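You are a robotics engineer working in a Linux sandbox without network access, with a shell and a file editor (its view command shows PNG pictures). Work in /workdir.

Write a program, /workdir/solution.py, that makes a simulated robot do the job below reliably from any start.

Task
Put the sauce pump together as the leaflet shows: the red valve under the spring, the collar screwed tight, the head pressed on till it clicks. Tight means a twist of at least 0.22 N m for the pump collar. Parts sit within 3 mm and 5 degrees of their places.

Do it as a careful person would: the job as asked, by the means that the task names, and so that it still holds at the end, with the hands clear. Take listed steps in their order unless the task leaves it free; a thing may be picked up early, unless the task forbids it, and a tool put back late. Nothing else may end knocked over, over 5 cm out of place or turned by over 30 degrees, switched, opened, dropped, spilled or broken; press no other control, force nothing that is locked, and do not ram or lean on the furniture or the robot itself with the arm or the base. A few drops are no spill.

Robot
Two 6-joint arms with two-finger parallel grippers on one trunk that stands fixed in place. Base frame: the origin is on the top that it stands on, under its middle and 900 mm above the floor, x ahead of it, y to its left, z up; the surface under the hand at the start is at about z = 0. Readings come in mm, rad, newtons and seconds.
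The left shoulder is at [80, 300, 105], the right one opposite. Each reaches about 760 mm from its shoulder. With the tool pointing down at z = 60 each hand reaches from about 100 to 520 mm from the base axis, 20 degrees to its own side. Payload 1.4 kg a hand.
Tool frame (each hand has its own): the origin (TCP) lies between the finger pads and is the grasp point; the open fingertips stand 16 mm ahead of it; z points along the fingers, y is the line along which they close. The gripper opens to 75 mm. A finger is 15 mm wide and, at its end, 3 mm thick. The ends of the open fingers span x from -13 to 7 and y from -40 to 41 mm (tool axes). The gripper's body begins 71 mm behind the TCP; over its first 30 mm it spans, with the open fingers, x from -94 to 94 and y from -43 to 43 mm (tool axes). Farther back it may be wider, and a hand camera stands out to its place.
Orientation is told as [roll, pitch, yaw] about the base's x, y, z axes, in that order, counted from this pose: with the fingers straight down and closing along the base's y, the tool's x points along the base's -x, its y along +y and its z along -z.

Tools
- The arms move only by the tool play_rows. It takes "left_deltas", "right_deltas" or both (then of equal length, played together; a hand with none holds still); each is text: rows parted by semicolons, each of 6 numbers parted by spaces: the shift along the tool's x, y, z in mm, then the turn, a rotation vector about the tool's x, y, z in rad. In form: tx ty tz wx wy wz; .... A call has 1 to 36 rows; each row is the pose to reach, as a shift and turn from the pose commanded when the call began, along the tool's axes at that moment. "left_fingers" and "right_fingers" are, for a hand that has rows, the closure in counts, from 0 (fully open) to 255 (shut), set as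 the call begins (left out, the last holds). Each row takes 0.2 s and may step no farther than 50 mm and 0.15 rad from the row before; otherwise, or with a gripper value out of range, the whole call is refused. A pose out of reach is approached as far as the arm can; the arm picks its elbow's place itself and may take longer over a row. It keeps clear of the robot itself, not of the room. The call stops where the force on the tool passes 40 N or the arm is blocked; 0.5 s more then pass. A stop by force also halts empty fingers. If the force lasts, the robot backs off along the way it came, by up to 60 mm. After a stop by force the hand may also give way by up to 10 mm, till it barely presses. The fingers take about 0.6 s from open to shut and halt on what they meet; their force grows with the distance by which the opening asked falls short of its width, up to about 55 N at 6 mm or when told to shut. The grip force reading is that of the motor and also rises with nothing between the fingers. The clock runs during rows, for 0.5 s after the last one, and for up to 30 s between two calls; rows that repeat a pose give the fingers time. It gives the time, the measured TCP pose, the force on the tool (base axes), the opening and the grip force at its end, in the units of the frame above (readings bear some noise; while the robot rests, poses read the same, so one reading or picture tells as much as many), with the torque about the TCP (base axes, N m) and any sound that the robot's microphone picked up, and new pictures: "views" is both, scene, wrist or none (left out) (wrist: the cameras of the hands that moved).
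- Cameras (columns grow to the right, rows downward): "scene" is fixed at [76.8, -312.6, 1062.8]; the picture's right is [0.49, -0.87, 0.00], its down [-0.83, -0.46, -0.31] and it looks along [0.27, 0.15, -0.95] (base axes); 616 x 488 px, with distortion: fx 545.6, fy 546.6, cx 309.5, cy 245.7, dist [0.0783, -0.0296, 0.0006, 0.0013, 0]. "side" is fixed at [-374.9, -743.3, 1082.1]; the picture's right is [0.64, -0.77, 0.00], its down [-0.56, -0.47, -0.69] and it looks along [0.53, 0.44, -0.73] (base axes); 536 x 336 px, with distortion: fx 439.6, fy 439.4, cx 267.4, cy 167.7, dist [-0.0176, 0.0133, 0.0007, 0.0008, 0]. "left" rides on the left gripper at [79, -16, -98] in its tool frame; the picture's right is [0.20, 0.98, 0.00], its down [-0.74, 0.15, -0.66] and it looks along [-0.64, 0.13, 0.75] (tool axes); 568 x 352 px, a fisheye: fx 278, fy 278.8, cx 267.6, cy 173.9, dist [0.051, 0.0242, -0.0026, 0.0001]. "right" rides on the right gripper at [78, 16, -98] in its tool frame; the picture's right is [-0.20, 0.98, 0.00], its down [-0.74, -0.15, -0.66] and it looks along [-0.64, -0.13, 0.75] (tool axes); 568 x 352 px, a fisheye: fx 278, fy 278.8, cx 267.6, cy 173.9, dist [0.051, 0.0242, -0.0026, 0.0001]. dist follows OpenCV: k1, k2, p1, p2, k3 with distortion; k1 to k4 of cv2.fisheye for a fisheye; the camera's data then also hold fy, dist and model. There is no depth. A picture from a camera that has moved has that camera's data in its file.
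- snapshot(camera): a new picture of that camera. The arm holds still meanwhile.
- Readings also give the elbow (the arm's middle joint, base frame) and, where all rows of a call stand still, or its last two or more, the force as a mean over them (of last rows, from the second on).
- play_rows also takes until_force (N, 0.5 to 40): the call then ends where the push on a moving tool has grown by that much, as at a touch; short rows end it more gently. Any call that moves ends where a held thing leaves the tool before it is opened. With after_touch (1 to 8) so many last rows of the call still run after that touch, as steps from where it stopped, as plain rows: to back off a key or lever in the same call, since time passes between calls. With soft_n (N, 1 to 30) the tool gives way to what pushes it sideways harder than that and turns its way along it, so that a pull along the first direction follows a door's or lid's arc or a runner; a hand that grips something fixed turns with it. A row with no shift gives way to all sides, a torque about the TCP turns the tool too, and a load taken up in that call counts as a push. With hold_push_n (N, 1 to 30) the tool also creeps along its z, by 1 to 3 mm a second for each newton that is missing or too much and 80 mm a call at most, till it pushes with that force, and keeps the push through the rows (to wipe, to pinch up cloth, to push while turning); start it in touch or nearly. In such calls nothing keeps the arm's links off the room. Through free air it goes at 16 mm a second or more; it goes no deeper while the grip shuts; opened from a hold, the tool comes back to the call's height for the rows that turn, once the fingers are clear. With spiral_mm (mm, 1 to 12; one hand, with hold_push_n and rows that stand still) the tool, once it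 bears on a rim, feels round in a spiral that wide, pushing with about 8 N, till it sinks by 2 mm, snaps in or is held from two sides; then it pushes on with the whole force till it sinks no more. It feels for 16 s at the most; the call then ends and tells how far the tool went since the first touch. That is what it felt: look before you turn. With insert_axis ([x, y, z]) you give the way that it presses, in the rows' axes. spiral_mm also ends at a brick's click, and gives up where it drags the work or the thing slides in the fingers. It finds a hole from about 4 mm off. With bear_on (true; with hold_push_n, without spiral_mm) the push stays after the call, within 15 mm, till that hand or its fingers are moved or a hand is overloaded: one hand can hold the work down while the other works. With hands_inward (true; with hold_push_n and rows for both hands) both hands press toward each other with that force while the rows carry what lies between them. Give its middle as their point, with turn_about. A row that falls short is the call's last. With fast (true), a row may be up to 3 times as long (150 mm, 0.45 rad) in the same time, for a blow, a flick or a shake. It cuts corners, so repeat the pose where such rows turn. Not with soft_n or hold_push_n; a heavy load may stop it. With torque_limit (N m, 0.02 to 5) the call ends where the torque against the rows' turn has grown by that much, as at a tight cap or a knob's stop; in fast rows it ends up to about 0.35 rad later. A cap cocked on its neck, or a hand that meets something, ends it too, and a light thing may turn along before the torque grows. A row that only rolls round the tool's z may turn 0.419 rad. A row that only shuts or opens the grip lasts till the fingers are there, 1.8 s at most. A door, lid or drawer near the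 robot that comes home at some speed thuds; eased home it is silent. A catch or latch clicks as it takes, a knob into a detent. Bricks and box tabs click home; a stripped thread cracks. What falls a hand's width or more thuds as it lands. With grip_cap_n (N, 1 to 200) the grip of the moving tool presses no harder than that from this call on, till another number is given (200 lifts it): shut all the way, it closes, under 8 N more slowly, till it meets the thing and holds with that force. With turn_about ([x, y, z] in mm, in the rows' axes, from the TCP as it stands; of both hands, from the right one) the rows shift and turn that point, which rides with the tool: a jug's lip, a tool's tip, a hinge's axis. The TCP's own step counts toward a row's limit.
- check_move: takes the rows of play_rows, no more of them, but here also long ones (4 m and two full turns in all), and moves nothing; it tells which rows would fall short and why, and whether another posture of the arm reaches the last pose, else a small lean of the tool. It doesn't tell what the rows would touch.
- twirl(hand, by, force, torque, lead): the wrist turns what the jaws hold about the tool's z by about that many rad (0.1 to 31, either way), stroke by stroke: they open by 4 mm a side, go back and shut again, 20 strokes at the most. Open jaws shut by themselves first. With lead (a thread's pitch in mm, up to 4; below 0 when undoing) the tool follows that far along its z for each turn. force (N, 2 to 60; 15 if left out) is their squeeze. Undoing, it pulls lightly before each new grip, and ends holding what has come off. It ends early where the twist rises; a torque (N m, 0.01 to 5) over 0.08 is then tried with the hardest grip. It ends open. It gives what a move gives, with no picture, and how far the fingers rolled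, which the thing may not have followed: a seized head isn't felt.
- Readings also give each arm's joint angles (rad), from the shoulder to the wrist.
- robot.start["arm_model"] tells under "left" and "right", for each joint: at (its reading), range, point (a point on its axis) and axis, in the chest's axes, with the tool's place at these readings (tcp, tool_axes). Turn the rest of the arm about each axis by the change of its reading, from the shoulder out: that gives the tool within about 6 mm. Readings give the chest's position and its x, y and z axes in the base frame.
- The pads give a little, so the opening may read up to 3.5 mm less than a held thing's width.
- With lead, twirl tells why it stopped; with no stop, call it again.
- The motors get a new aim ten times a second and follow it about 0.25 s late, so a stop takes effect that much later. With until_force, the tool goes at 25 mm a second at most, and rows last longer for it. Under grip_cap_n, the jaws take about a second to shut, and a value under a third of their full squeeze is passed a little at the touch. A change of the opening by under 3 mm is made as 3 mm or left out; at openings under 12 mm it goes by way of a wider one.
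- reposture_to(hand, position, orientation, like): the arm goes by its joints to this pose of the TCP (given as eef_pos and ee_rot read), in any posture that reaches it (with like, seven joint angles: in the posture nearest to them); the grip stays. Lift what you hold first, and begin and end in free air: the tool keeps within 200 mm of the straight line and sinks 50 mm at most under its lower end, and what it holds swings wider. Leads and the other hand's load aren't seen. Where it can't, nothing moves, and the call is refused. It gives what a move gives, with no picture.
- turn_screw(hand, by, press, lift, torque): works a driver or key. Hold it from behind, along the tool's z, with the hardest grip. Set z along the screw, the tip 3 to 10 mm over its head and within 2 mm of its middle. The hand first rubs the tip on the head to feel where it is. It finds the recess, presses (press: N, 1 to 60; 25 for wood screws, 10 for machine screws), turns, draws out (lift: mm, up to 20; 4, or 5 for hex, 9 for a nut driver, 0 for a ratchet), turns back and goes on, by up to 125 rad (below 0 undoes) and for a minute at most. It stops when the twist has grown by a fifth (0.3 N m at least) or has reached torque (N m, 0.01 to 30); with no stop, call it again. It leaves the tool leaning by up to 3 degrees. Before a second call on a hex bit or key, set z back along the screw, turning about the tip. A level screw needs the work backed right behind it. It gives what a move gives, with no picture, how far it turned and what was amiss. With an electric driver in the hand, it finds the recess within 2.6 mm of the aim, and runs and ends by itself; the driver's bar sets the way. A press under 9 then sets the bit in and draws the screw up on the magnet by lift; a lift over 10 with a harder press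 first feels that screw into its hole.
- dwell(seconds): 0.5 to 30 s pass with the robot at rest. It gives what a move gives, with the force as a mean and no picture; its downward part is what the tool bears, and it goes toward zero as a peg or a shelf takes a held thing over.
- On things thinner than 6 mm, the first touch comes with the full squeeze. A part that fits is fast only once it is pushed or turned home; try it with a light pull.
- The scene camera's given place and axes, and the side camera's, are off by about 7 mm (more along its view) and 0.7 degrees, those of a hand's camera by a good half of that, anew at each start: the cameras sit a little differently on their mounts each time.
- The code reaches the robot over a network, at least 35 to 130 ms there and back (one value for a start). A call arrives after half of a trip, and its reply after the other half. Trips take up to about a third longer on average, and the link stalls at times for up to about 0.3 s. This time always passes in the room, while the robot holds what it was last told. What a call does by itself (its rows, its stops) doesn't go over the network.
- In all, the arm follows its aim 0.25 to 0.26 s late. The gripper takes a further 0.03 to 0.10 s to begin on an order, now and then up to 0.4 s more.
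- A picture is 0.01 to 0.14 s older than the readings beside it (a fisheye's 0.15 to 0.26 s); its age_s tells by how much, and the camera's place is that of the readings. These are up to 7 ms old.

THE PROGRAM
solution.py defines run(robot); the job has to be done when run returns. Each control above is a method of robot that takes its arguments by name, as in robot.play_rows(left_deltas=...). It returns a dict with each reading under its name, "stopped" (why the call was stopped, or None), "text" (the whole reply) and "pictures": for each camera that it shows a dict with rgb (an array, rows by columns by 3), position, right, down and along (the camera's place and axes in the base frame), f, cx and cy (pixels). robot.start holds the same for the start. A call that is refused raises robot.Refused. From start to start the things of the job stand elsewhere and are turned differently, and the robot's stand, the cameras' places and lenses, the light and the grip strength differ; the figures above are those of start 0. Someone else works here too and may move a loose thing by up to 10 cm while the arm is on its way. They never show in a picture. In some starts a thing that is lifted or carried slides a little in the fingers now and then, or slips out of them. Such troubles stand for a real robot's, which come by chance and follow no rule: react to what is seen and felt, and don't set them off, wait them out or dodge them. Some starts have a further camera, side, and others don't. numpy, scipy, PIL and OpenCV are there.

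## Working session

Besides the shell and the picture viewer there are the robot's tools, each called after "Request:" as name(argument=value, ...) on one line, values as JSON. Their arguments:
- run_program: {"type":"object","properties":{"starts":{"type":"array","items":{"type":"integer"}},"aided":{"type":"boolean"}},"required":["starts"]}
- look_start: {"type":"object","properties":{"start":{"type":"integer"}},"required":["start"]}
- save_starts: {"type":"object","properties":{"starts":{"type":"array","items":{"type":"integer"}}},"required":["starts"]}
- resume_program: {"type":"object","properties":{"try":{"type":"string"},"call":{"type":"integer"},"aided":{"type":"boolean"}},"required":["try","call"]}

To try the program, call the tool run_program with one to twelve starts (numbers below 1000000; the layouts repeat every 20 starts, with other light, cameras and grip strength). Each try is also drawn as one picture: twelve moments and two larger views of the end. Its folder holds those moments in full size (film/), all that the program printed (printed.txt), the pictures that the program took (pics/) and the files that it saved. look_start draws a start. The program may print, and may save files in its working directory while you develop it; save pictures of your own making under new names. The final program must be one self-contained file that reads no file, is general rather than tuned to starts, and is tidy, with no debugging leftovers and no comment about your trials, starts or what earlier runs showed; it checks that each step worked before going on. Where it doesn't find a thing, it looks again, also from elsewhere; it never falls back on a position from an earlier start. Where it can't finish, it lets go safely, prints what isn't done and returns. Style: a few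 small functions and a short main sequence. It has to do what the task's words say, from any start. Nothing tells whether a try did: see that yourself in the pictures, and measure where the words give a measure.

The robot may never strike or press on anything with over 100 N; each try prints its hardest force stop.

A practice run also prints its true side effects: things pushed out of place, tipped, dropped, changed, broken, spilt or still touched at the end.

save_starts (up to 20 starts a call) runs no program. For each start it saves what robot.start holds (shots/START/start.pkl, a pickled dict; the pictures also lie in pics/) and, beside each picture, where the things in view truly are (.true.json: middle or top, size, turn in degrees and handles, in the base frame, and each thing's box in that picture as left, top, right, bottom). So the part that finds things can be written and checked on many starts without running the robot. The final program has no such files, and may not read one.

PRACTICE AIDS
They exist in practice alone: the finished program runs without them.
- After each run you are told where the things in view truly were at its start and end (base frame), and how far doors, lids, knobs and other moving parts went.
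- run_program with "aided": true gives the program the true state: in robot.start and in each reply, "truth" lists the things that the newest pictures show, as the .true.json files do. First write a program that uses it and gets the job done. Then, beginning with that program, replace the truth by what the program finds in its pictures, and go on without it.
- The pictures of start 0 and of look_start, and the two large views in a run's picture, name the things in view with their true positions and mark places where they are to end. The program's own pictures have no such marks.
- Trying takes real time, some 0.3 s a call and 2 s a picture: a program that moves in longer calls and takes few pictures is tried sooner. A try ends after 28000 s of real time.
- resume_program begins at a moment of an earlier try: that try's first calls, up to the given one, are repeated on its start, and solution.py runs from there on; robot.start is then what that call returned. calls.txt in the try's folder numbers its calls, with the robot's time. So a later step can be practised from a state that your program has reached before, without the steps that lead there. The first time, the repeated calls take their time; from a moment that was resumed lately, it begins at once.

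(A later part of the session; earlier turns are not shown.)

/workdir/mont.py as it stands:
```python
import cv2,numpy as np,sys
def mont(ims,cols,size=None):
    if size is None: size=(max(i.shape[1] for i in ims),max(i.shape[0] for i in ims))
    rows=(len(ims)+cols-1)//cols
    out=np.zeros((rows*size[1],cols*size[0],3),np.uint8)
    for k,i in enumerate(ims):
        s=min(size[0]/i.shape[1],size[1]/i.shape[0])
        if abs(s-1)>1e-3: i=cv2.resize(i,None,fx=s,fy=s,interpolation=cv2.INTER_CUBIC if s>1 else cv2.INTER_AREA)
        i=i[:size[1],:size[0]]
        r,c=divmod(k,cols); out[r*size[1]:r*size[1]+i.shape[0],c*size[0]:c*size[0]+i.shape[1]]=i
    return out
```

```bash
cd /workdir && cat src/d_calib.py src/e_plan.py src/f_job.py
```

```text
# ---------------------------------------------------------------- calibration

# Looks over the top for the left arm, mirrored for the right: x, y, z, then heading, lean and roll in degrees.
LOOKS = [(250, 280, 230, 0, 35, 0), (370, 330, 200, -35, 30, 0), (380, 120, 250, -10, 40, 25),
         (260, 60, 170, -60, 15, 0), (330, -60, 190, -30, 35, -25), (270, 170, 220, 10, 50, 0),
         (340, 180, 160, -55, 25, 30), (300, 40, 240, -10, 35, -30)]
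# Straight edges of a finger in the tool's frame, y counted from its inner face: start, end, outward direction.
FINGER_EDGES = np.array([[(5.94, 2.6, 14.53), (6.57, 6.93, -12.85), Y], [(6.57, 6.93, -12.85), (7.23, 16.75, -38), Y],
                         [(5.94, 0, 14.53), (5.94, 2.6, 14.53), Z], [(-6.11, 0, 14.53), (-18.63, 0, 0.53), -Y],
                         [(-18.63, 0, 0.53), (-57.09, 2.13, -45), -Y]])
ARM_SPREAD = np.array([0.01, 0.012, 0.012, 0.04, 0.04, 0.04, 2.5, 2.5, 3.5, 0.004, 0.004, 0.004, 0.003, 2, 2, 1.2])
SCENE_SPREAD = np.array([7, 7, 15, 0.01, 0.01, 0.01])
STRAY_SPREAD = np.array([0.05, 0.1, 0.1, 0.1, 0.1, 0.1]) * DEG
BOARD_SPREAD = np.array([30, 30, 0.01, 1e-5, 1e-5, 0.05])


def finger_edge_errors(arm, views):
    """Finds the open fingers in an arm's pictures; returns their pixel errors as a function of the mount's error."""
    grey = np.quantile([view.picture["rgb"].mean(2) for view in views], 0.7, axis=0)
    image = cv2.GaussianBlur(np.minimum(grey / 255, 0.7) ** 2.2, (0, 0), 0.7).astype(np.float32)
    edges = [(start + share * (end - start) + views[0].hands[arm.name][1] / 2 * Y, outwards, unit(end - start))
             for start, end, outwards in FINGER_EDGES for share in np.linspace(0.15, 0.85, 2 + int(norm(end - start) / 4))]
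    points, outwards, along = np.moveaxis(np.concatenate([edges, np.array(edges) * [1, -1, 1]]), 1, 0)
    mount_error = np.zeros(6)
    for spread in (12, 8, 5, 3, 2, 1.5):
        pixels, normals = pixels_across(views[0], points, outwards, along, arm.drawn_mount @ from_row(mount_error))
        offsets = np.arange(-2.5 * spread - 1, 2.5 * spread + 1.1, 0.5)
        profiles = sample(image, pixels[:, None] + offsets[:, None] * normals[:, None])
        found, strength = strongest_step(np.gradient(profiles, axis=1), offsets, spread)
        weights = np.minimum(strength / 0.01, 1) * 3 / spread

        def errors(error, pixels=pixels, normals=normals, found=found, weights=weights):
            moved = views[0].project(points, arm.drawn_mount @ from_row(error)) - pixels
            return weights * ((moved * normals).sum(1) - found)

        mount_error = ARM_SPREAD[6:12] * robust_step(lambda x: errors(x * ARM_SPREAD[6:12]), mount_error / ARM_SPREAD[6:12])
    return errors


def rim_errors(view, board, spread):
    """Finds the board's rim within about spread mm; returns its pixel errors as a function of board's and camera's pose."""
    reach = max(1.5, spread * view.picture["f"] / norm(place(board.pose) - place(view.pose)))
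    offsets = np.arange(-2 * reach - 2, 2 * reach + 2.1, 0.5)
    edges = find_edges(view, board, [], offsets)
    found, strength = strongest_step(edges.signs, offsets, reach)
    return lambda pose, camera: ramp(strength, 0.1, 0.5) / reach * (edges.moves(view, pose, camera) - found)


def match_features(views):
    """Indices of two views and the two rays, for each feature that both of them show."""
    sift, features, matches = cv2.SIFT_create(contrastThreshold=0.015), [], []
    for view in views:
        brightest = np.max([other.picture["rgb"].mean(2) for other in views if other.camera == view.camera], axis=0)
        beside_fingers = cv2.erode((brightest > 110).astype(np.uint8), np.ones((11, 11)))
        grey = cv2.cvtColor(view.picture["rgb"], cv2.COLOR_RGB2GRAY)
        spots, codes = sift.detectAndCompute(grey, None if view.camera == "scene" else beside_fingers)
        features.append((view.rays(cv2.KeyPoint_convert(spots) - 0.25), np.sqrt(codes / codes.sum(1, keepdims=True))))
    for i, j in itertools.combinations(range(len(views)), 2):
        distance = 1 - features[i][1] @ features[j][1].T
        partner, nearest = distance.argmin(1), np.partition(distance, 1, axis=1)
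        clear = (nearest[:, 0] < 0.6 * nearest[:, 1]) & (distance.argmin(0)[partner] == np.arange(len(partner)))
        matches += [(i, j, features[i][0][k], features[j][0][partner[k]]) for k in np.nonzero(clear)[0]]
    return [np.array(column) for column in zip(*matches)]


def ray_errors(cameras, matches):
    """For each matched feature: by how many pixels its two rays miss each other."""
    first, second, u, v = matches
    u, v = np.einsum("nab,nb->na", cameras[first, :3, :3], u), np.einsum("nab,nb->na", cameras[second, :3, :3], v)
    base = place(cameras[second]) - place(cameras[first])
    a, b = np.cross(base, u), np.cross(base, v)
    return 278 * (a * v).sum(1) / np.sqrt((a * a).sum(1) + (b * b).sum(1))


def calibrate(rig, views, board):
    """Finds the errors of arms and cameras that make all pictures agree; corrects the views and the board."""
    spreads = [ARM_SPREAD, ARM_SPREAD, SCENE_SPREAD, BOARD_SPREAD, np.tile(STRAY_SPREAD, len(views))]
    fingers = [finger_edge_errors(arm, [view for view in views if view.camera == name]) for name, arm in rig.arms.items()]
    matches, first_board = match_features(views), board.pose
    joints = {name: np.array([view.joints[name] for view in views]) for name in rig.arms}
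    drawn = np.array([camera_pose(view.picture) for view in views])

    def state(scaled):
        *arms, scene, moved, stray = np.split(scaled * np.concatenate(spreads), np.cumsum([len(s) for s in spreads[:-1]]))
        models = {name: ArmModel(arm.side, arm.drawn_mount, error) for (name, arm), error in zip(rig.arms.items(), arms)}
        poses = {name: model.tool(joints[name] + stray.reshape(-1, 6)) @ model.mount for name, model in models.items()}
        poses["scene"] = drawn @ from_row(scene)
        cameras = np.array([poses[view.camera][k] for k, view in enumerate(views)])
        return models, scene, cameras, first_board @ from_row(moved)

    def residuals(scaled):
        models, _, cameras, board_pose = state(scaled)
        mounts = [errors(model.error[6:12]) for errors, model in zip(fingers, models.values())]
        edges = [errors(board_pose, camera) for errors, camera in zip(rims, cameras)]
        return np.concatenate([ray_errors(cameras, matches) / tolerance, *mounts, *edges])

    scaled = np.zeros(sum(map(len, spreads)))
    for tolerance, edge_spread in ((30, 0), (12, 0), (5, 0), (2.5, 0), (2, 8), (2, 4), (1.5, 2), (1.5, 1)):
        rims = [rim_errors(view, board, edge_spread) for view in views if edge_spread]
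        scaled = robust_step(residuals, scaled)
        models, rig.scene_error, cameras, board.pose = state(scaled)
        for view, camera in zip(views, cameras):
            view.pose = camera
            view.hands = {name: (model.tool(view.joints[name]), view.hands[name][1]) for name, model in models.items()}
    for name, arm in rig.arms.items():
        arm.model = models[name]


def balance_colours(rig, views, board):
    """Sets each camera's gains so that the board looks the same to all."""
    points = apply(board.pose, np.transpose(grid(np.arange(-120, 121, 8), np.arange(-300, 301, 8), [BOARD_TOP])))
    for camera, gains in rig.balance.items():
        colours = np.vstack([sample(blur(view.picture["rgb"], 1), view.project(points[shown(view, points, [])]))
                             for view in views if view.camera == camera])
        gains[:] = BOARD_COLOUR / np.median(colours[colours[:, 2] > 1.15 * colours[:, 0] + 3], axis=0)
    for view in views:
        view.maps.clear()
# ---------------------------------------------------------------- planning

PINCH = np.array([-1.0, 0, 8])  # the point of the pads that is laid on a part's axis
FINGERTIP = np.array([0, 0, 14.5])
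TIGHT = 0.42  # the twist that is given to the collar, in N m
BACK_OFF, LIFT, SPARE = 55.0, 35.0, 18.0  # the way in along the fingers, the way up, and the opening beyond a part's width
HEADINGS = 24


@dataclass
class Grasps:
    """Ways to hold a part, as arrays over heading and kind: the tool in the part's frame, the width held, and merit."""
    tools: np.ndarray
    widths: np.ndarray
    merits: np.ndarray


def grasps_of(part):
    heading, rank, lean = grid(np.arange(HEADINGS) * 2 * np.pi / HEADINGS, range(len(part.grips)), np.arange(-105, 106, 10) * DEG)
    height, width = np.array(part.grips, float)[rank].T
    tools = tool_pose(height[:, None] * Z, heading, lean) @ shift(-PINCH)
    fits = clearance(hand(tools, width[:, None] + 3), [part.at(np.eye(4))]) > 0.7
    merits = np.where(fits, -rank - abs(abs(lean) - 25 * DEG) / (20 * DEG) - (lean < 0), -np.inf)
    return Grasps(*(values.reshape(HEADINGS, -1, *values.shape[1:]) for values in (tools, width, merits)))


def ease(arm, stations, wanted, obstacles):
    """How comfortably the arm takes all stations, each a pair of tool poses and openings; -inf where it cannot."""
    joints = [arm.model.solve(tools[wanted]) for tools, _ in stations]
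    slack = np.min([room(q) for q in joints], axis=0)
    gaps = np.where(slack > 0.04, 10.0, 0)
    for q, (_, openings) in zip(joints, stations):
        open_ = gaps > 3
        if open_.any():
            movers = limbs(arm, q[open_], np.minimum(openings[wanted][open_, None], 75))
            gaps[open_] = np.minimum(gaps[open_], clearance(movers, obstacles, 10.0))
    scores = np.full(wanted.shape, -np.inf)
    scores[wanted] = np.where(gaps > 3, np.minimum(slack, 0.3) / 0.1 + gaps / 2, -np.inf)
    return scores


def ease_at_rest(arm, pose, grasps, wanted, obstacles):
    """For taking a part up from this pose, or setting it down there."""
    tools, opening = pose @ grasps.tools, grasps.widths + SPARE
    stations = [(tools, opening), (tools @ shift(-0.4 * BACK_OFF * Z), opening), (tools @ shift(-BACK_OFF * Z), opening + 75),
                (shift(LIFT * Z) @ tools, grasps.widths)]
    return ease(arm, stations, wanted, obstacles)


def lowest_hold(part, tools):
    """How far down on the pump the part can be carried, with the tool held like this in the part's frame."""
    fingertips = apply(tools, FINGER[:6])[..., 2].min(-1)
    return np.maximum(part.seat, (part.mouth if part.peg else part.seat) + 1.5 - fingertips)


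def ease_at_pump(arm, part, crock, grasps, wanted, obstacles):
    height = lowest_hold(part, grasps.tools)
    low, high = crock @ shift(height[..., None] * Z) @ grasps.tools, crock @ shift((part.mouth + 12) * Z) @ grasps.tools
    opening = grasps.widths + SPARE
    stations = [(low, opening), (high, grasps.widths), (low @ shift(-BACK_OFF * Z), opening)]
    return ease(arm, stations, wanted & (height <= part.free), obstacles)


def same_poses(part, pose):
    return [pose] + part.reversible * [pose @ shift(2 * part.middle) @ turn(X, np.pi)]


@dataclass
class Carry:
    """One taking up and setting down: the part as it lies and as it is to lie, and the tool in its frame."""
    score: float
    arm: Arm
    start: np.ndarray
    end: np.ndarray
    tool: np.ndarray
    width: float


def best_carry(part, grasps, starts, end, ease_at_end):
    """Starts are triples of arm, pose and ease; ease_at_end gives it for an arm and the grasps that are wanted."""
    period, carries = HEADINGS // part.turns, []
    for arm, start, taking in starts:
        wanted = np.tile(np.isfinite(taking).reshape(-1, period, taking.shape[1]).any(0), (part.turns, 1))
        putting = ease_at_end(arm, wanted)
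        scores = np.array([taking + grasps.merits + np.roll(putting, -k * period, 0) for k in range(part.turns)])
        k, *best = np.unravel_index(scores.argmax(), scores.shape)
        carries.append(Carry(scores.max(), arm, start, end @ turn(Z, k * 2 * np.pi / part.turns),
                             grasps.tools[tuple(best)], grasps.widths[tuple(best)]))
    return max(carries, key=lambda carry: carry.score)


def free_spots(part, board, things):
    """Places on the board with room all round for the part and a hand, the roomiest first."""
    spots = apply(board.pose, np.transpose(grid(np.arange(-80, 81, 20), np.arange(-250, 251, 25), [BOARD_TOP])))
    gaps = np.min([thing.distance(spots + 14 * Z) for thing in things if thing.name not in ("top", "board")], axis=0)
    gaps, chosen = np.minimum(gaps, 90) - norm(spots - place(part.pose), axis=1) / 20, []
    for spot in spots[np.argsort(-gaps)]:
        if all(norm(spot - other) > 90 for other in chosen):
            chosen.append(spot)
    return chosen[:4]


def axis_grasps(arms, centre, opening, obstacles, leans):
    """For each arm and lean: the tool poses all round that pinch this point, and how comfortably the arm takes them."""
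    for arm, lean in itertools.product(arms, leans):
        tools = tool_pose(centre, np.arange(72) * 5 * DEG, lean * DEG) @ shift(-PINCH)
        stations = [(tools, np.full(72, opening)), (tools @ shift(-BACK_OFF * Z), np.full(72, opening))]
        yield arm, tools, ease(arm, stations, np.ones(72, bool), obstacles)


def route(arm, goal, obstacles):
    """Joints to pass on a free way to the goal: straight, or raised at the shoulder, or by ever wider detours."""
    def gaps(path):
        movers = limbs(arm, path, arm.opening())
        if arm.load:
            movers.append(arm.load.at(arm.model.tool(path) @ arm.hold))
        return clearance(movers, obstacles, 20.0)

    def free(a, b):
        path = arm.between(a, b, 12)
        from_ends = norm(place(arm.model.tool(path))[:, None] - place(arm.model.tool(ends)), axis=-1)
        return room(b) > 0.02 and (gaps(path) >= np.minimum((at_ends - 3 + 0.1 * from_ends).min(1), 14)).all()

    ends, random = np.array([arm.joints(), goal]), np.random.default_rng(0)
    at_ends, trees = gaps(ends), [[[ends[0]]], [[goal]]]
    if free(*ends):
        return [goal]
    for attempt in range(240):
        own, other = trees[attempt % 2], trees[1 - attempt % 2]
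        way = own[random.integers(len(own)) * (attempt > 20)]
        stop = way[-1] - min(0.12 * (attempt // 2 + 1), 0.6) * np.eye(6)[1] if attempt < 10 else \
            way[-1] + random.normal([0, -0.2, 0, 0, 0, 0], 0.3)
        if free(way[-1], stop):
            own.append(way + [stop])
            for rest in sorted(other, key=lambda rest: norm(rest[-1] - stop))[:3]:
                if free(stop, rest[-1]):
                    return (own[-1] + rest[::-1])[::1 - 2 * (attempt % 2)][1:]
    raise Trouble(f"the {arm.name} arm has no free way")


def lookouts(arm, target, distances):
    """Joints from which the arm's camera sees a point just beyond its fingertips; with the camera's places."""
    heading, lean, roll, distance = grid(np.arange(0, 360, 12) * DEG, np.arange(5, 70, 10) * DEG,
                                         np.arange(-100, 101, 50) * DEG, distances)
    eye = place(arm.model.mount)
    joints = arm.model.solve(tool_pose(target, heading, lean, roll) @ shift(-eye - distance[:, None] * unit(55 * Z - eye)))
    joints = joints[room(joints) > 0.08]
    return joints, place(arm.model.tool(joints) @ arm.model.mount)
# ---------------------------------------------------------------- the work top

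def parked(arm):
    return solve_joints(arm.side, tool_pose([60, 560 * arm.side, 240], 90 * DEG * arm.side, 25 * DEG))


class Bench:
    """What is known of the work top and of the pump so far, and ways to learn more."""

    def __init__(self, robot):
        self.rig, self.parts = Rig(robot), pump_parts()
        self.arms, self.crock = list(self.rig.arms.values()), self.parts["crock"]
        self.board, self.views, self.fixtures, self.fitted = None, [], [], []

    def covers(self, *without):
        return [part for part in self.parts.values() if part.pose is not None and part not in without]

    def things(self, *without):
        """All that the arms keep clear of; while a part is missing, it may stand anywhere."""
        missing = [max(solid.corners[:, 2].max() for solid in part.solids) for part in self.parts.values() if part.pose is None]
        unknown = [Thing("unknown", [box((-230, 200), (-400, 400), (0, max(missing) + 18))], self.board.pose)] if missing else []
        known = [replace(part, berth=0.5) if part in self.fitted else part for part in self.covers(*without)]
        return self.fixtures + unknown + known

    def obstacles(self, arm):
        other = self.rig.other(arm)
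        upper_arm = Thing("upper arm", UPPER_ARM_SOLIDS, other.model.links(other.joints())[0])
        return self.things(arm.load) + limbs(other, other.joints(), other.opening()) + [upper_arm]

    def travel(self, arm, joints, **options):
        arm.swing(*route(arm, joints, self.obstacles(arm)), **options)

    def park(self, *arms):
        for arm in arms:
            if abs(arm.joints() - parked(arm)).max() > 0.1:
                self.travel(arm, parked(arm), opening=75)

    def look(self, camera):
        self.views.append(self.rig.look(camera))
        return self.views[-1]

    def take_post(self, arm, target, down, near, side=None):
        """Sets the arm's camera on the target, as nearly as may be that many degrees above it, that near, and on that side."""
        joints, eyes = lookouts(arm, target, near + np.array([0, 35, 80, 140]))
        lines, obstacles = unit(eyes - target), self.obstacles(arm)
        costs = abs(np.arcsin(lines[:, 2]) / DEG - down) / 15 + norm(eyes - target, axis=1) / 70 + abs(joints[:, 5]) / 4
        if side is not None:
            costs += 2.5 * norm(unit(lines[:, :2]) - unit(side[:2]), axis=1)
        for cover in obstacles:
            costs += 5 * cover.hides(target, eyes) * (cover.distance(target[None]) > 6)
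        joints = joints[np.argsort(costs)]
        for begin in range(0, len(joints), 60):
            clear = clearance(limbs(arm, joints[begin:begin + 60], 75), obstacles, 26.0) > 25
            if clear.any():
                self.travel(arm, joints[begin + clear.argmax()], opening=75)
                return True
        return False

    def look_round(self, target, down=45, near=190):
        """Takes two near pictures of a place, from the left and from the right."""
        for side in (1, -1):
            arm = self.arms[int(target[1] + 170 * side < 0)]
            self.park(self.rig.other(arm))
            if self.take_post(arm, target, down, near, side * Y - 0.8 * X):
                self.look(arm.name)

    def calibrate(self):
        for arm in self.arms:
            heading = -arm.side * arm.joints()[0]
            raised = tool_pose(place(shift([60, 300 * arm.side, 240]) @ turn(Z, heading) @ shift(280 * X)), heading, 25 * DEG)
            arm.swing(solve_joints(arm.side, raised), parked(arm), opening=75)
        self.board = find_board(self.look("scene"))
        for arm in self.arms:
            looks = np.array(LOOKS) * [1, arm.side, 1, arm.side * DEG, DEG, arm.side * DEG]
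            stops = solve_joints(arm.side, tool_pose(looks[:, :3], *looks[:, 3:].T))
            for joints in stops:
                arm.swing(joints)
                self.look(arm.name)
            arm.swing(stops[0], parked(arm))
        calibrate(self.rig, self.views, self.board)
        balance_colours(self.rig, self.views, self.board)
        self.fixtures = fixtures(self.board)

    def scan(self, down=55):
        """Takes pictures of the whole board from above."""
        self.park(*self.arms)
        self.look("scene")
        spots = place(self.board.pose @ shift(np.outer([270, 90, -90, -270], Y)))
        for arm in self.arms:
            for spot in spots[::arm.side]:
                if arm.side * spot[1] > -200 and self.take_post(arm, spot, down, 290):
                    self.look(arm.name)
            self.park(arm)

    def locate(self, part):
        """Finds a part in the pictures so far; while they leave doubt, looks nearer and from elsewhere."""
        part.pose = None
        for attempt, sure in enumerate((0.38, 0.32, 0.3, 0.27, 0.24)):
            found = find(self.views, part, self.board, self.covers())
            if found and found[0][1] > sure + 0.5 * max([score - 0.25 for _, score in found[1:]] + [0]):
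                part.pose = found[0][0]
                return
            if attempt == 2 or not found:
                self.scan(35 + 8 * attempt)
            for pose, _ in found[:1 + (attempt > 0)]:
                self.look_round(place(pose @ shift(part.middle)), 55 - 6 * attempt)
        raise Trouble(f"the {part.name} is nowhere to be seen")

    def find_label(self):
        """Turns the crock's frame so that its x points to the label."""
        for _ in range(4):
            shares = label_shares(self.views, self.crock, self.covers(self.crock))
            guesses = np.where(np.isnan(shares), 0.33, shares)
            if np.sort(guesses)[-1] > np.sort(guesses)[-2] + 0.15:
                self.crock.pose = self.crock.pose @ turn(Z, guesses.argmax() * 90 * DEG)
                return
            for side in np.argsort(-guesses)[:2]:
                face = self.crock.pose @ turn(Z, side * 90 * DEG) @ shift([65, 0, 45])
                arm = self.arms[int(face[1, 3] + 400 * face[1, 0] < 0)]
                self.park(self.rig.other(arm))
                if self.take_post(arm, place(face), 35, 220, face[:3, 0]):
                    self.look(arm.name)
        raise Trouble("the crock's label is not to be seen")

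    def survey(self):
        self.calibrate()
        self.scan()
        self.parts["plunger"].pose = self.board.pose @ shift(PLUNGER_SOCKET)
        for name in ("crock", "lid", "barrel", "collar", "head", "first ring", "second ring", "valve", "spring"):
            self.locate(self.parts[name])
        self.find_label()

    def mark(self, name):
        """What of the pump a part is lined up with, in the crock's frame; and the parts that may hide some of it."""
        shown_parts = {"barrel": ("lid", "barrel"), "stem": ("plunger",)}.get(name, (name,))
        parts = [self.parts[shown_part] for shown_part in shown_parts]
        solids = [solid.moved(shift(part.seat * Z)) for part in parts for solid in part.solids
                  if solid.colour != "hole" or part is parts[-1]]
        return Thing(name, solids, self.crock.pose), self.covers(*parts)

    def move_pump(self, move):
        for part in {self.crock, *self.fitted}:
            part.pose = move @ part.pose
```

```bash
cd /workdir && cat src/g_work.py && cat exp.py dev.py ed.py solution.py
```

```text
# ---------------------------------------------------------------- handling parts

def plan_carry(bench, part):
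    """The best way to take the part to the pump, or else to a place on the board from which there is one."""
    def starts_from(pose):
        return [(arm, start, ease_at_rest(arm, start, grasps, np.isfinite(grasps.merits), things))
                for arm in bench.arms for start in same_poses(part, pose)]

    def to_pump(starts):
        return best_carry(part, grasps, starts, bench.crock.pose,
                          lambda arm, wanted: ease_at_pump(arm, part, bench.crock.pose, grasps, wanted, things))

    grasps, things = grasps_of(part), bench.things(part)
    starts = starts_from(part.pose)
    carry = to_pump(starts)
    if np.isfinite(carry.score):
        return carry, True
    spins = turn(Z, np.arange(0, 360, 45) * DEG)
    ways = [*spins[:8 // min(part.turns, 8)], *(spins @ turn(Y, 90 * DEG))[:8 * (part.turns == 24)]]
    for spot in free_spots(part, bench.board, things):
        ends = [resting(part, shift(spot) @ way @ shift(-part.middle), bench.board) for way in ways]
        carries = [best_carry(part, grasps, starts, end, lambda arm, wanted: ease_at_rest(arm, end, grasps, wanted, things))
                   for end in ends]
        for carry in sorted(carries, key=lambda carry: -carry.score):
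            if np.isfinite(carry.score) and np.isfinite(to_pump(starts_from(carry.end)).score):
                return carry, False
    raise Trouble(f"the {part.name} lies where no hand can take it")


def approach(bench, arm, tool, thing, covers):
    """Brings the open hand near a tool pose at a thing; returns the move by which its own camera corrects that pose."""
    bench.park(bench.rig.other(arm))
    bench.travel(arm, arm.model.solve(tool @ shift(-BACK_OFF * Z)), opening=75)
    point = place(inv(thing.pose) @ tool @ shift(PINCH))
    move, score = glimpse(bench.look(arm.name), thing, point, covers + [bench.board], sway=2 * (thing.name == "stem"))
    if score < 0.2 or norm(place(move @ tool) - place(tool)) > 9:
        raise Trouble(f"the {thing.name} is not where it was")
    return move


def close_on(arm, tool, width):
    arm.slide(tool @ shift(-14 * Z), opening=min(75, width + SPARE))
    arm.settle(tool, PINCH, 0.8, 6)
    arm.grip(0)
    if not -5 < arm.opening() - width < 3:
        raise Trouble("the fingers did not close on the part as they should")


def take(bench, part, carry):
    arm = carry.arm
    start = approach(bench, arm, carry.start @ carry.tool, part.at(carry.start), bench.covers(part)) @ carry.start
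    close_on(arm, start @ carry.tool, carry.width)
    hold = inv(arm.pose()) @ start
    arm.load, arm.hold = part, shift(-Y * place(hold @ carry.tool @ shift(PINCH))[1]) @ hold


def let_go(arm):
    arm.load = None
    arm.grip(min(75, arm.opening() + SPARE))
    arm.slide(arm.pose() @ shift(-BACK_OFF * Z))


def set_down(bench, arm, pose):
    part, tool = arm.load, pose @ inv(arm.hold)
    bench.travel(arm, arm.model.solve(shift(LIFT * Z) @ tool))
    arm.settle(shift(6 * Z) @ tool, PINCH, 0.8)
    arm.lower(shift(-2 * Z) @ tool, PINCH, 5)
    let_go(arm)
    bench.views.clear()
    bench.look_round(place(part.pose @ shift(part.middle)))
    part.pose, score = refit(bench.views, part, part.pose, bench.board, bench.covers(part))
    if score < 0.3:
        raise Trouble(f"the {part.name} did not stay where it was set down")


def watch(bench, arm, height):
    """Sets the other arm's camera on the pump, at right angles to this arm's."""
    target, other = place(bench.crock.pose @ shift(height * Z)), bench.rig.other(arm)
    side = np.cross(Z, place(arm.pose() @ arm.model.mount) - target)
    side *= np.sign(side @ (place(other.model.links(other.joints())[0]) - target))
    if not bench.take_post(other, target, 22 if height > 150 else 32, 170, side):
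        raise Trouble("the other hand cannot watch the pump")


def sight(bench, arm, part, name, height, loose):
    """With both hands' cameras: where this arm has the pump's axis at that height, and the part's pose and fit."""
    views, (mark, covers) = [bench.look(arm.name), bench.look(bench.rig.other(arm).name)], bench.mark(name)
    (own, first), (other, second) = (glimpse(view, mark, height * Z, covers, sway=2 * (name == "stem")) for view in views)
    if min(first, second) < 0.1:
        raise Trouble(f"the {name} is not where it was")
    covers = [cover.at(own @ cover.pose) for cover in bench.covers(part)]
    views[1] = views[1].moved(own @ inv(other))
    start = part if arm.load else part.at(own @ part.pose)
    return (own @ bench.crock.pose, *fit(views, start, loose, covers, (1, 0.4, 0.15), 0.2))


def sight_load(bench, arm, name, height):
    """Learns anew how the part sits in the fingers; returns the crock's pose as this arm has it."""
    part, tool = arm.load, inv(arm.hold)
    axes = np.array([np.cross(tool[:3, 1], Z), tool[:3, 1], Z])
    for wide in (1, 3):
        loose = freedoms((2 * wide, 0.7, 2 * wide), (1, 3 * wide, 2 * (part.turns < 24)), place(tool @ shift(PINCH)), axes)
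        site, pose, score = sight(bench, arm, part, name, height, loose)
        if score > 0.25:
            break
    arm.hold, part.pose = inv(arm.pose()) @ pose, pose
    return site


def line_up(bench, arm, name, height, spin, aside):
    """Brings the held part just over where it is to go in; returns the pose that it has there, less its height."""
    site, within = bench.crock.pose, 0.4 if arm.load.name == "head" else 0.7
    for attempt in range(4):
        arm.settle(shift(aside) @ site @ spin @ shift((height + 6) * Z) @ inv(arm.hold), place(arm.hold), within)
        site = sight_load(bench, arm, name, height)
        miss = to_row(inv(shift(aside) @ site @ spin) @ arm.load.pose)
        if attempt and norm(miss[:2]) < 1.5 * within:
            break
    return shift(aside) @ site @ spin


def push_home(arm, site):
    """Lowers the held part as far as the fingers can follow it; returns its height on the pump."""
    part = arm.load
    low = lowest_hold(part, inv(arm.hold))
    low -= 4 * (low < part.seat + 1)
    return low + arm.lower(site @ shift(low * Z) @ inv(arm.hold), place(arm.hold), part.force, 4)


def insert(bench, arm, end):
    """Puts the held part on the pump, lifting it and looking again whenever it meets a rim."""
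    part, spin = arm.load, inv(bench.crock.pose) @ end
    bench.travel(arm, arm.model.solve(end @ shift((part.mouth + 14) * Z) @ inv(arm.hold)))
    watch(bench, arm, part.mouth)
    for name, height in part.gates:
        low = height - {"collar": 38 if name == "stem" else 8, "first ring": 17, "second ring": 17}.get(part.name, 5)
        for attempt in range(12):
            aside = 0.45 * np.sqrt(max(attempt - 1, 0)) * turn(Z, 2.4 * attempt)[:3, 0]
            site = line_up(bench, arm, name, height, spin, aside)
            force = min(part.force, 10 + 4 * attempt) if part.peg else 7
            if arm.lower(site @ shift(low * Z) @ inv(arm.hold), place(arm.hold), force, 1.5 + 1.5 * (low < height - 10)) < 2.2:
                break
            arm.slide(shift((place(site)[2] + height + 8 - place(part.pose)[2]) * Z) @ arm.pose())
        else:
            raise Trouble(f"the {part.name} does not go in")
    push_home(arm, site)


def inspect(bench, arm, part):
    """Looks at a part that has just been left on the pump; sets its pose, and returns its height there."""
    name = "crock" if part.name == "lid" else "lid" if part.name == "barrel" else "barrel" if part.seat < 130 else "stem"
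    site, pose, score = sight(bench, arm, part, name, 100 if name == "crock" else 120 if name != "stem" else 175,
                              freedoms((1.5, 1.5, 4), (2.5, 2.5, 2 * (part.turns < 24)), part.middle))
    part.pose = bench.crock.pose @ inv(site) @ pose
    if score < 0.15:
        raise Trouble(f"the {part.name} is not to be seen on the pump")
    return place(inv(site) @ pose)[2]


def press(bench, part, low):
    """Presses on the middle of the part with the shut fingertips, until they are this low; returns how far they stay above."""
    things = [thing for thing in bench.things(part) if thing.name not in ("barrel", "valve", "plunger")]
    top = place(part.pose @ shift(2 * part.middle))[2] - place(bench.crock.pose)[2]
    options = axis_grasps(bench.arms, place(bench.crock.pose @ shift((top + 10) * Z)), 10, things, (15, 22, 30))
    arm, tools, scores = max(options, key=lambda option: option[2].max())
    if not np.isfinite(scores.max()):
        raise Trouble(f"no hand can press on the {part.name}")
    mark, covers = bench.mark("barrel" if part.peg else "stem")
    site = approach(bench, arm, tools[scores.argmax()], mark, covers) @ bench.crock.pose
    aim = shift(place(site) - place(tools[scores.argmax()] @ shift(FINGERTIP))) @ tools[scores.argmax()]
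    arm.grip(0)
    arm.settle(shift((top + 6) * Z) @ aim, FINGERTIP)
    left = arm.lower(shift(low * Z) @ aim, FINGERTIP, part.force, 3)
    arm.slide(shift((top + 25) * Z) @ aim)
    arm.slide(arm.pose() @ shift(-35 * Z), opening=75)
    return arm, left


def screw_tight(bench, collar):
    """Turns the collar stroke by stroke, with the hand leaning past the stem, until it takes a firm twist."""
    def sweep(option):
        runs = np.isfinite(np.tile(option[2], 2))
        lengths = [np.argmin(np.append(runs[start:start + 25], False)) for start in range(72)]
        start = max(range(72), key=lambda start: (lengths[start], np.tile(option[2], 2)[start:start + lengths[start]].sum()))
        return option[0], option[1][np.arange(start, start + lengths[start])[::-1] % 72]

    options = axis_grasps(bench.arms, place(bench.crock.pose @ shift(127 * Z)), 58, bench.things(collar), (15, 22, 30))
    arm, tools = max(map(sweep, options), key=lambda option: len(option[1]))
    if len(tools) < 6:
        raise Trouble("no hand has room to turn the collar")
    tools = approach(bench, arm, tools[len(tools) // 2], collar, bench.covers(collar)) @ tools
    path, at = arm.model.solve(tools), len(tools) // 2
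    arm.slide(tools[at], opening=58)
    for _ in range(int(1700 / (5 * len(tools) - 5))):
        arm.play([*path[at::-1], path[0], path[0]])
        arm.settle(tools[0], PINCH, 0.8)
        arm.grip(0)
        arm.slide(shift(-1.5 * Z) @ arm.pose())
        at, twist = 0, 0.0
        while at < len(path) - 1 and twist < TIGHT:
            count = min(6 if twist < 0.2 else 1, len(path) - 1 - at)
            arm.play([*(arm.joints() + path[at + 1:at + 1 + count] - path[at])[[*range(count), -1, -1]]], torque_limit=0.3)
            at, twist = max(at + 1, norm(path - arm.joints(), axis=1).argmin()), arm.reading("torque")[2]
        arm.grip(58)
        if twist >= TIGHT:
            arm.slide(arm.pose() @ shift(-BACK_OFF * Z), opening=75)
            return arm
    raise Trouble("the collar does not come tight")


def mount(bench, part):
    """One try at putting a part in its place, from wherever it lies."""
    carry, to_pump = plan_carry(bench, part)
    arm = carry.arm
    take(bench, part, carry)
    arm.slide(shift(LIFT * Z) @ arm.pose(), 8)
    if not to_pump:
        set_down(bench, arm, carry.end)
        return mount(bench, part)
    insert(bench, arm, carry.end)
    let_go(arm)
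    height = inspect(bench, arm, part)
    if part.name in ("valve", "spring"):
        arm, left = press(bench, part, 123)
    elif part.name == "collar":
        arm = screw_tight(bench, part)
    part.pose = carry.end @ shift(part.seat * Z)
    bench.fitted.append(part)
# dev harness: logging, truth, dumps
import dev,traceback,copy
from dev import *
NAMES={'crock':'sauce crock','lid':'crock lid','barrel':'pump barrel','valve':'foot valve','spring':'return spring','plunger':'pump plunger','collar':'pump collar','head':'pump head'}
S=type('S',(),dict(spy=None,f=None,depth=0,n=0))
def log(*a):
    if S.f is None: S.f=open('log.txt','a')
    print('%4d'%(S.spy.n if S.spy else 0)+' '*S.depth,*['%.2f'%x if isinstance(x,(float,np.floating)) else np.array2string(x,precision=1) if isinstance(x,np.ndarray) else x for x in a],file=S.f,flush=True)
class Spy:
    def __init__(s,robot): s.r=robot;s.start=robot.start;s.Refused=robot.Refused;s.truth={};s.n=0;s.note(robot.start);S.spy=s
    def note(s,r):
        rings=[t for t in r.get('truth') or [] if t['name']=='portion ring']
        if len(rings)==2: s.truth['rings']=rings
        for t in r.get('truth') or []: s.truth[t['name']]=t
        s.last=r
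    def __getattr__(s,n):
        if n.startswith('__'): raise AttributeError(n)
        def f(**k):
            r=getattr(s.r,n)(**k);s.n+=1;s.note(r)
            if 'heard' in r['text']: log('HEARD',r['text'][r['text'].index('heard'):][:40].split('\n')[0])
            if r.get('stopped'): log('STOP',r['stopped'][:150])
            return r
        return f
def true_pose(part,t):
    h=max(S.corners[:,2].max() for S in part.solids);y=t['yaw']*DEG
    M=shift(t['centre'])@turn(Z,y-90*DEG*(part.name in('crock','head')))@shift(-h/2*Z)
    return M@shift(-24*X) if part.name=='head' else M
def centre(p,pose=None):
    h=max(S.corners[:,2].max() for S in p.solids);return place((p.pose if pose is None else pose)@shift(h/2*Z+24*X*(p.name=='head')))
def tr(p,pose=None):
    T=S.spy.truth
    if 'ring' in p.name.split():
        L=[t for t in S.spy.last.get('truth') or [] if t['name']=='portion ring']+T.get('rings',[])
        return min(L[:2],key=lambda t:norm(centre(p,pose)-t['centre'])) if L else None
    return T.get(NAMES[p.name])
def vs(p,pose=None):
    pose=p.pose if pose is None else pose
    if pose is None: return 'none'
    t=tr(p,pose);c=centre(p,pose)
    return '%s t%.0f y%.0f'%(c.round(),tilt(pose)/DEG,wrap(yaw(pose)+np.pi/2)/DEG)+(' err %s T t%.0f y%.0f'%((c-t['centre']).round(1),t['tilt'],t['yaw']) if t else '')
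def rel(p):
    t=tr(p);c=S.spy.truth.get('sauce crock')
    if not t or not c: return ''
    h=max(S.corners[:,2].max() for S in p.solids);d=np.subtract(t['centre'],c['centre'])+[0,0,50-h/2]
    if p.name=='head': d=d-turn(Z,(t['yaw']-90)*DEG)[:3,0]*24
    return 'TRUE %s t%.0f dy%.0f'%(d.round(),t['tilt'],wrap(t['yaw']-c['yaw'],90 if p.name=='lid' else 360))
def slim(v): return dict({k:x for k,x in v.__dict__.items() if k!='linear'},maps={})
def vdump(views,name='views.pkl'): pickle.dump([slim(v) for v in views],open(name,'wb'))
def mkview(d):
    v=View(d['camera'],d['picture'],d['pose'],d['joints'],d['hands'],d.get('balance',np.ones(3)));v.__dict__.update(d);return v
def vload(name): return [mkview(d) for d in pickle.load(open(name,'rb'))]
def dump(b,name,views=True,**k):
    st=dict(models={n:(a.drawn_mount,a.model.error,a.slack,a.lead,a.load and a.load.name,a.hold) for n,a in b.rig.arms.items()},scene=b.rig.scene_error,balance=b.rig.balance,board=b.board.pose,poses={n:p.pose for n,p in b.parts.items()},fitted=[p.name for p in b.fitted],truth=S.spy.truth,n=S.spy.n,views=[slim(v) for v in b.views[-30:]] if views else [],**k)
    pickle.dump(st,open(name,'wb'))
def restore(b,name):
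    st=pickle.load(open(name,'rb'))
    for n,a in b.rig.arms.items():
        a.drawn_mount,e,a.slack,a.lead,l,a.hold=st['models'][n];a.model=ArmModel(a.side,a.drawn_mount,e);a.load=l and b.parts[l]
    b.rig.scene_error=st['scene'];b.rig.balance=st['balance'];b.board=Thing('board',BOARD,st['board']);b.fixtures=fixtures(b.board)
    for n,p in st['poses'].items(): b.parts[n].pose=p
    b.fitted=[b.parts[n] for n in st['fitted']];b.views=[mkview(d) for d in st['views']];return st
def resume(robot,path):
    spy=Spy(robot);spy.start=dict(robot.start,pictures=pickle.load(open('/workdir/shots/0/start.pkl','rb'))['pictures'])
    b=Bench(spy);st=restore(b,'/workdir/runs/'+path);spy.n=st['n'];spy.truth=dict(st['truth'],**spy.truth);return b
def oops():
    t=traceback.format_exc().strip().split('\n');m=('OOPS',[l.strip().split('/')[-1].replace('.py", line','').replace(', in','') for l in t if l.strip().startswith('File') and 'exp.py' not in l][-5:],t[-1]);print(*m);log(*m)
def overlay(v,things,centre,half,size=330,covers=()):
    c=np.array(centre,float);d=c-place(v.pose);r=unit(np.cross(d,Z));u=unit(np.cross(r,d))
    a,b=np.meshgrid(np.linspace(-half,half,size),np.linspace(half,-half,size))
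    im=cv2.remap(v.picture['rgb'][:,:,::-1],v.project(c+a[...,None]*r+b[...,None]*u).astype(np.float32),None,cv2.INTER_CUBIC)
    for t,col in zip(things,((0,255,0),(0,0,255),(255,0,255),(0,255,255))):
        for _,loc,_,_ in t.outline(place(v.pose)):
            P=apply(t.pose,loc);P=P[shown(v,P,list(covers)+[o for o in things if o is not t])]-place(v.pose);P=P*((d@d)/(P@d))[:,None]-d
            for x,y in zip(P@r,P@u): cv2.circle(im,(int(round((x/half+1)*(size-1)/2)),int(round((1-y/half)*(size-1)/2))),1,col,-1)
    return im
def hook(owner,name,after=None,before=None):
    fn=getattr(owner,name,None)
    if fn is None: return
    def g(*a,**k):
        if before: before(*a,**k)
        S.depth+=1
        try: r=fn(*a,**k)
        finally: S.depth-=1
        if after:
            try: after(r,*a,**k)
            except Exception: log('hook failed',name,traceback.format_exc()[-300:])
        return r
    setattr(owner,name,g)
def trace():
    G=[];F=[]
    hook(dev,'glimpse',lambda r,v,t,p,c,*a,**k:G.append((v,t,r,p,c)))
    hook(dev,'fit',lambda r,V,t,*a,**k:F.__setitem__(slice(None),[V,t.pose,a]))
    def sight_(r,b,arm,part,name,h,loose):
        site,pose,sc=r;(v1,m,(a,s1),_,c1),(v2,_,(o,s2),_,_)=G[-2:];c=place(site@shift(h*Z));V=F[0];mk=m.at(site);half=80 if part.name=='lid' else 42
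        cov=[q.at(a@q.pose) for q in c1 if q is not part]
        cv2.imwrite('s%04d_%s.jpg'%(S.spy.n,part.name.replace(' ','')),mont([overlay(v,[part.at(pose),mk],c+8*Z,half,300,cov) for v in V],2))
        pickle.dump(dict(views=[slim(v1),slim(v2)],poses={n:p.pose for n,p in b.parts.items()},part=part.name,mark=name,h=h,loose=loose,held=bool(arm.load),out=r),open('s%04d.pkl'%S.spy.n,'wb'))
        e=to_row(inv(site)@pose);l=[unit(place(v.pose)-c) for v in V]
        log('sight',name,'%.2f %.2f %.2f'%(s1,s2,sc),'at',place(pose)-place(site),'t%.1f'%(tilt(pose)/DEG),'d',place(pose)-place(F[1]),'own',place(a@shift(c))-c,'oth',place(o@shift(c))-c,'ang%.0f'%(np.arccos(unit(l[0][:2])@unit(l[1][:2]))/DEG),rel(part))
    hook(dev,'sight',sight_)
    def appr(r,b,arm,tool,t,c):
        v,t,(m,sc),p,c=G[-1];cv2.imwrite('s%04d_app.jpg'%S.spy.n,overlay(v,[t.at(m@t.pose)],place(t.pose@shift(p)),60,300,c));log('approach',arm.name,t.name,sc,place(m@tool)-place(tool))
    hook(dev,'approach',appr)
    hook(dev,'plan_carry',lambda r,b,p:log('plan',p.name,r[1],r[0].arm.name,'score',r[0].score,'lean %.0f h %.0f'%(np.arccos(-r[0].tool[2,2])/DEG,place(r[0].tool@shift(PINCH))[2]),vs(p)))
    hook(dev,'close_on',lambda r,arm,t,w:log('closed',arm.opening(),w))
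    hook(dev,'mount',before=lambda b,p,*a:(dump(b,'b%04d_%s.pkl'%(S.spy.n,p.name.replace(' ',''))),log('MOUNT',p.name,'cpu %.0f'%time.process_time())))
    hook(dev,'insert',before=lambda b,a,e:dump(b,'b%04d_insert.pkl'%S.spy.n,False,end=e))
    hook(Arm,'lower',lambda r,arm,goal,point,force,*a:log('lower f%.0f left %.1f maxF %.0f'%(force,r,S.F),arm.reading('ft_force'),'off',(place(arm.pose()@shift(point))-place(goal@shift(point)))[:2]),lambda *a:setattr(S,'F',0))
    hook(Arm,'push',lambda r,a:setattr(S,'F',max(getattr(S,'F',0),r)))
    hook(Bench,'locate',lambda r,b,p:log('located',p.name,vs(p)))
    hook(dev,'find',lambda r,V,p,*a:log('find',p.name,[(place(q)[:2].round().tolist(),round(float(s),2)) for q,s in r[:3]]))
    hook(Bench,'find_label',lambda r,b:log('label',vs(b.crock)))
    hook(dev,'label_shares',lambda r,*a:log('shares',(r*10).round()))
    hook(dev,'screw_tight',lambda r,b,p:log('screwed',r.reading('torque')))
    init=Trouble.__init__;Trouble.__init__=lambda s,m:(init(s,m),log('TROUBLE',m))[0]
def verdict(b):
    for c in('scene','left','right'): b.rig.look(c)
    if S.spy.truth: log('END',*['%s %s;'%(n,rel(p)[5:]) for n,p in b.parts.items() if p.pose is not None and n!='crock'])
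# development helpers: loads src modules into one namespace
os_=__import__("os");os_.environ.update(OMP_NUM_THREADS="1",OPENBLAS_NUM_THREADS="1")
import glob,pickle,os,sys,time
import numpy as np
np.set_printoptions(precision=2,suppress=True,linewidth=170)
for _f in sorted(glob.glob('/workdir/src/*.py')):
    exec(compile(open(_f).read(),_f,'exec'),globals())
from mont import mont
import __main__
class Fake:
    class Refused(Exception): pass
    def __init__(s,start): s.start=start
    def snapshot(s,camera): return s.next
def replay(L,pick=lambda r:True):
    f=Fake(L[0]);rig=Rig(f);V=[]
    for r in L[1:]:
        if 'left_eef_pos' in r:
            rig.reply=r
            for a in rig.arms.values(): a.update()
        for k in r.get('pictures',{}):
            if k!='side' and pick(r): f.next=r;v=rig.look(k);v.tag=r.get('tag');v.truth=r.get('truth');V.append(v)
    return rig,V
def rectify(v,centre,half=(30,30),k=7,up=Z):
    centre=np.array(centre,float);d=centre-place(v.pose);r=unit(np.cross(d,up))
    a,b=np.meshgrid(np.arange(-half[0]*k,half[0]*k)/k,-np.arange(-half[1]*k,half[1]*k)/k)
    px=v.project(centre+a[...,None]*r+b[...,None]*up).astype(np.float32)
    im=cv2.remap(v.picture['rgb'][:,:,::-1],px,None,cv2.INTER_CUBIC)
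    for i in range(-half[0]//5*5,half[0]+1,5):
        for j in range(-half[1]//5*5,half[1]+1,5):
            cv2.circle(im,((i+half[0])*k,(half[1]-j)*k),2 if i==0 or j==0 else 1,(0,255,0),-1)
    cv2.putText(im,'el%.0f d%.0f z%.0f'%(np.degrees(np.arcsin(-unit(d)[2])),norm(d),centre[2]),(2,12),0,.45,(255,255,255));return im
def edit(p,*pairs):
    s=open(p).read()
    for a,b in pairs:
        assert a in s,(p,a);s=s.replace(a,b)
    open(p,'w').write(s)
def cut(p,a,b,new):
    s=open(p).read();i=s.index(a);j=s.index(b,i) if b else len(s);open(p,'w').write(s[:i]+new+s[j:])
import sys;sys.path.insert(0,'/workdir')
from exp import *
def run(robot):
    b=Bench(Spy(robot));trace()
    try:
        b.survey()
        for p in list(b.parts.values())[1:]: dev.mount(b,p)
        b.park(*b.arms)
    except Exception: oops()
    verdict(b)
```

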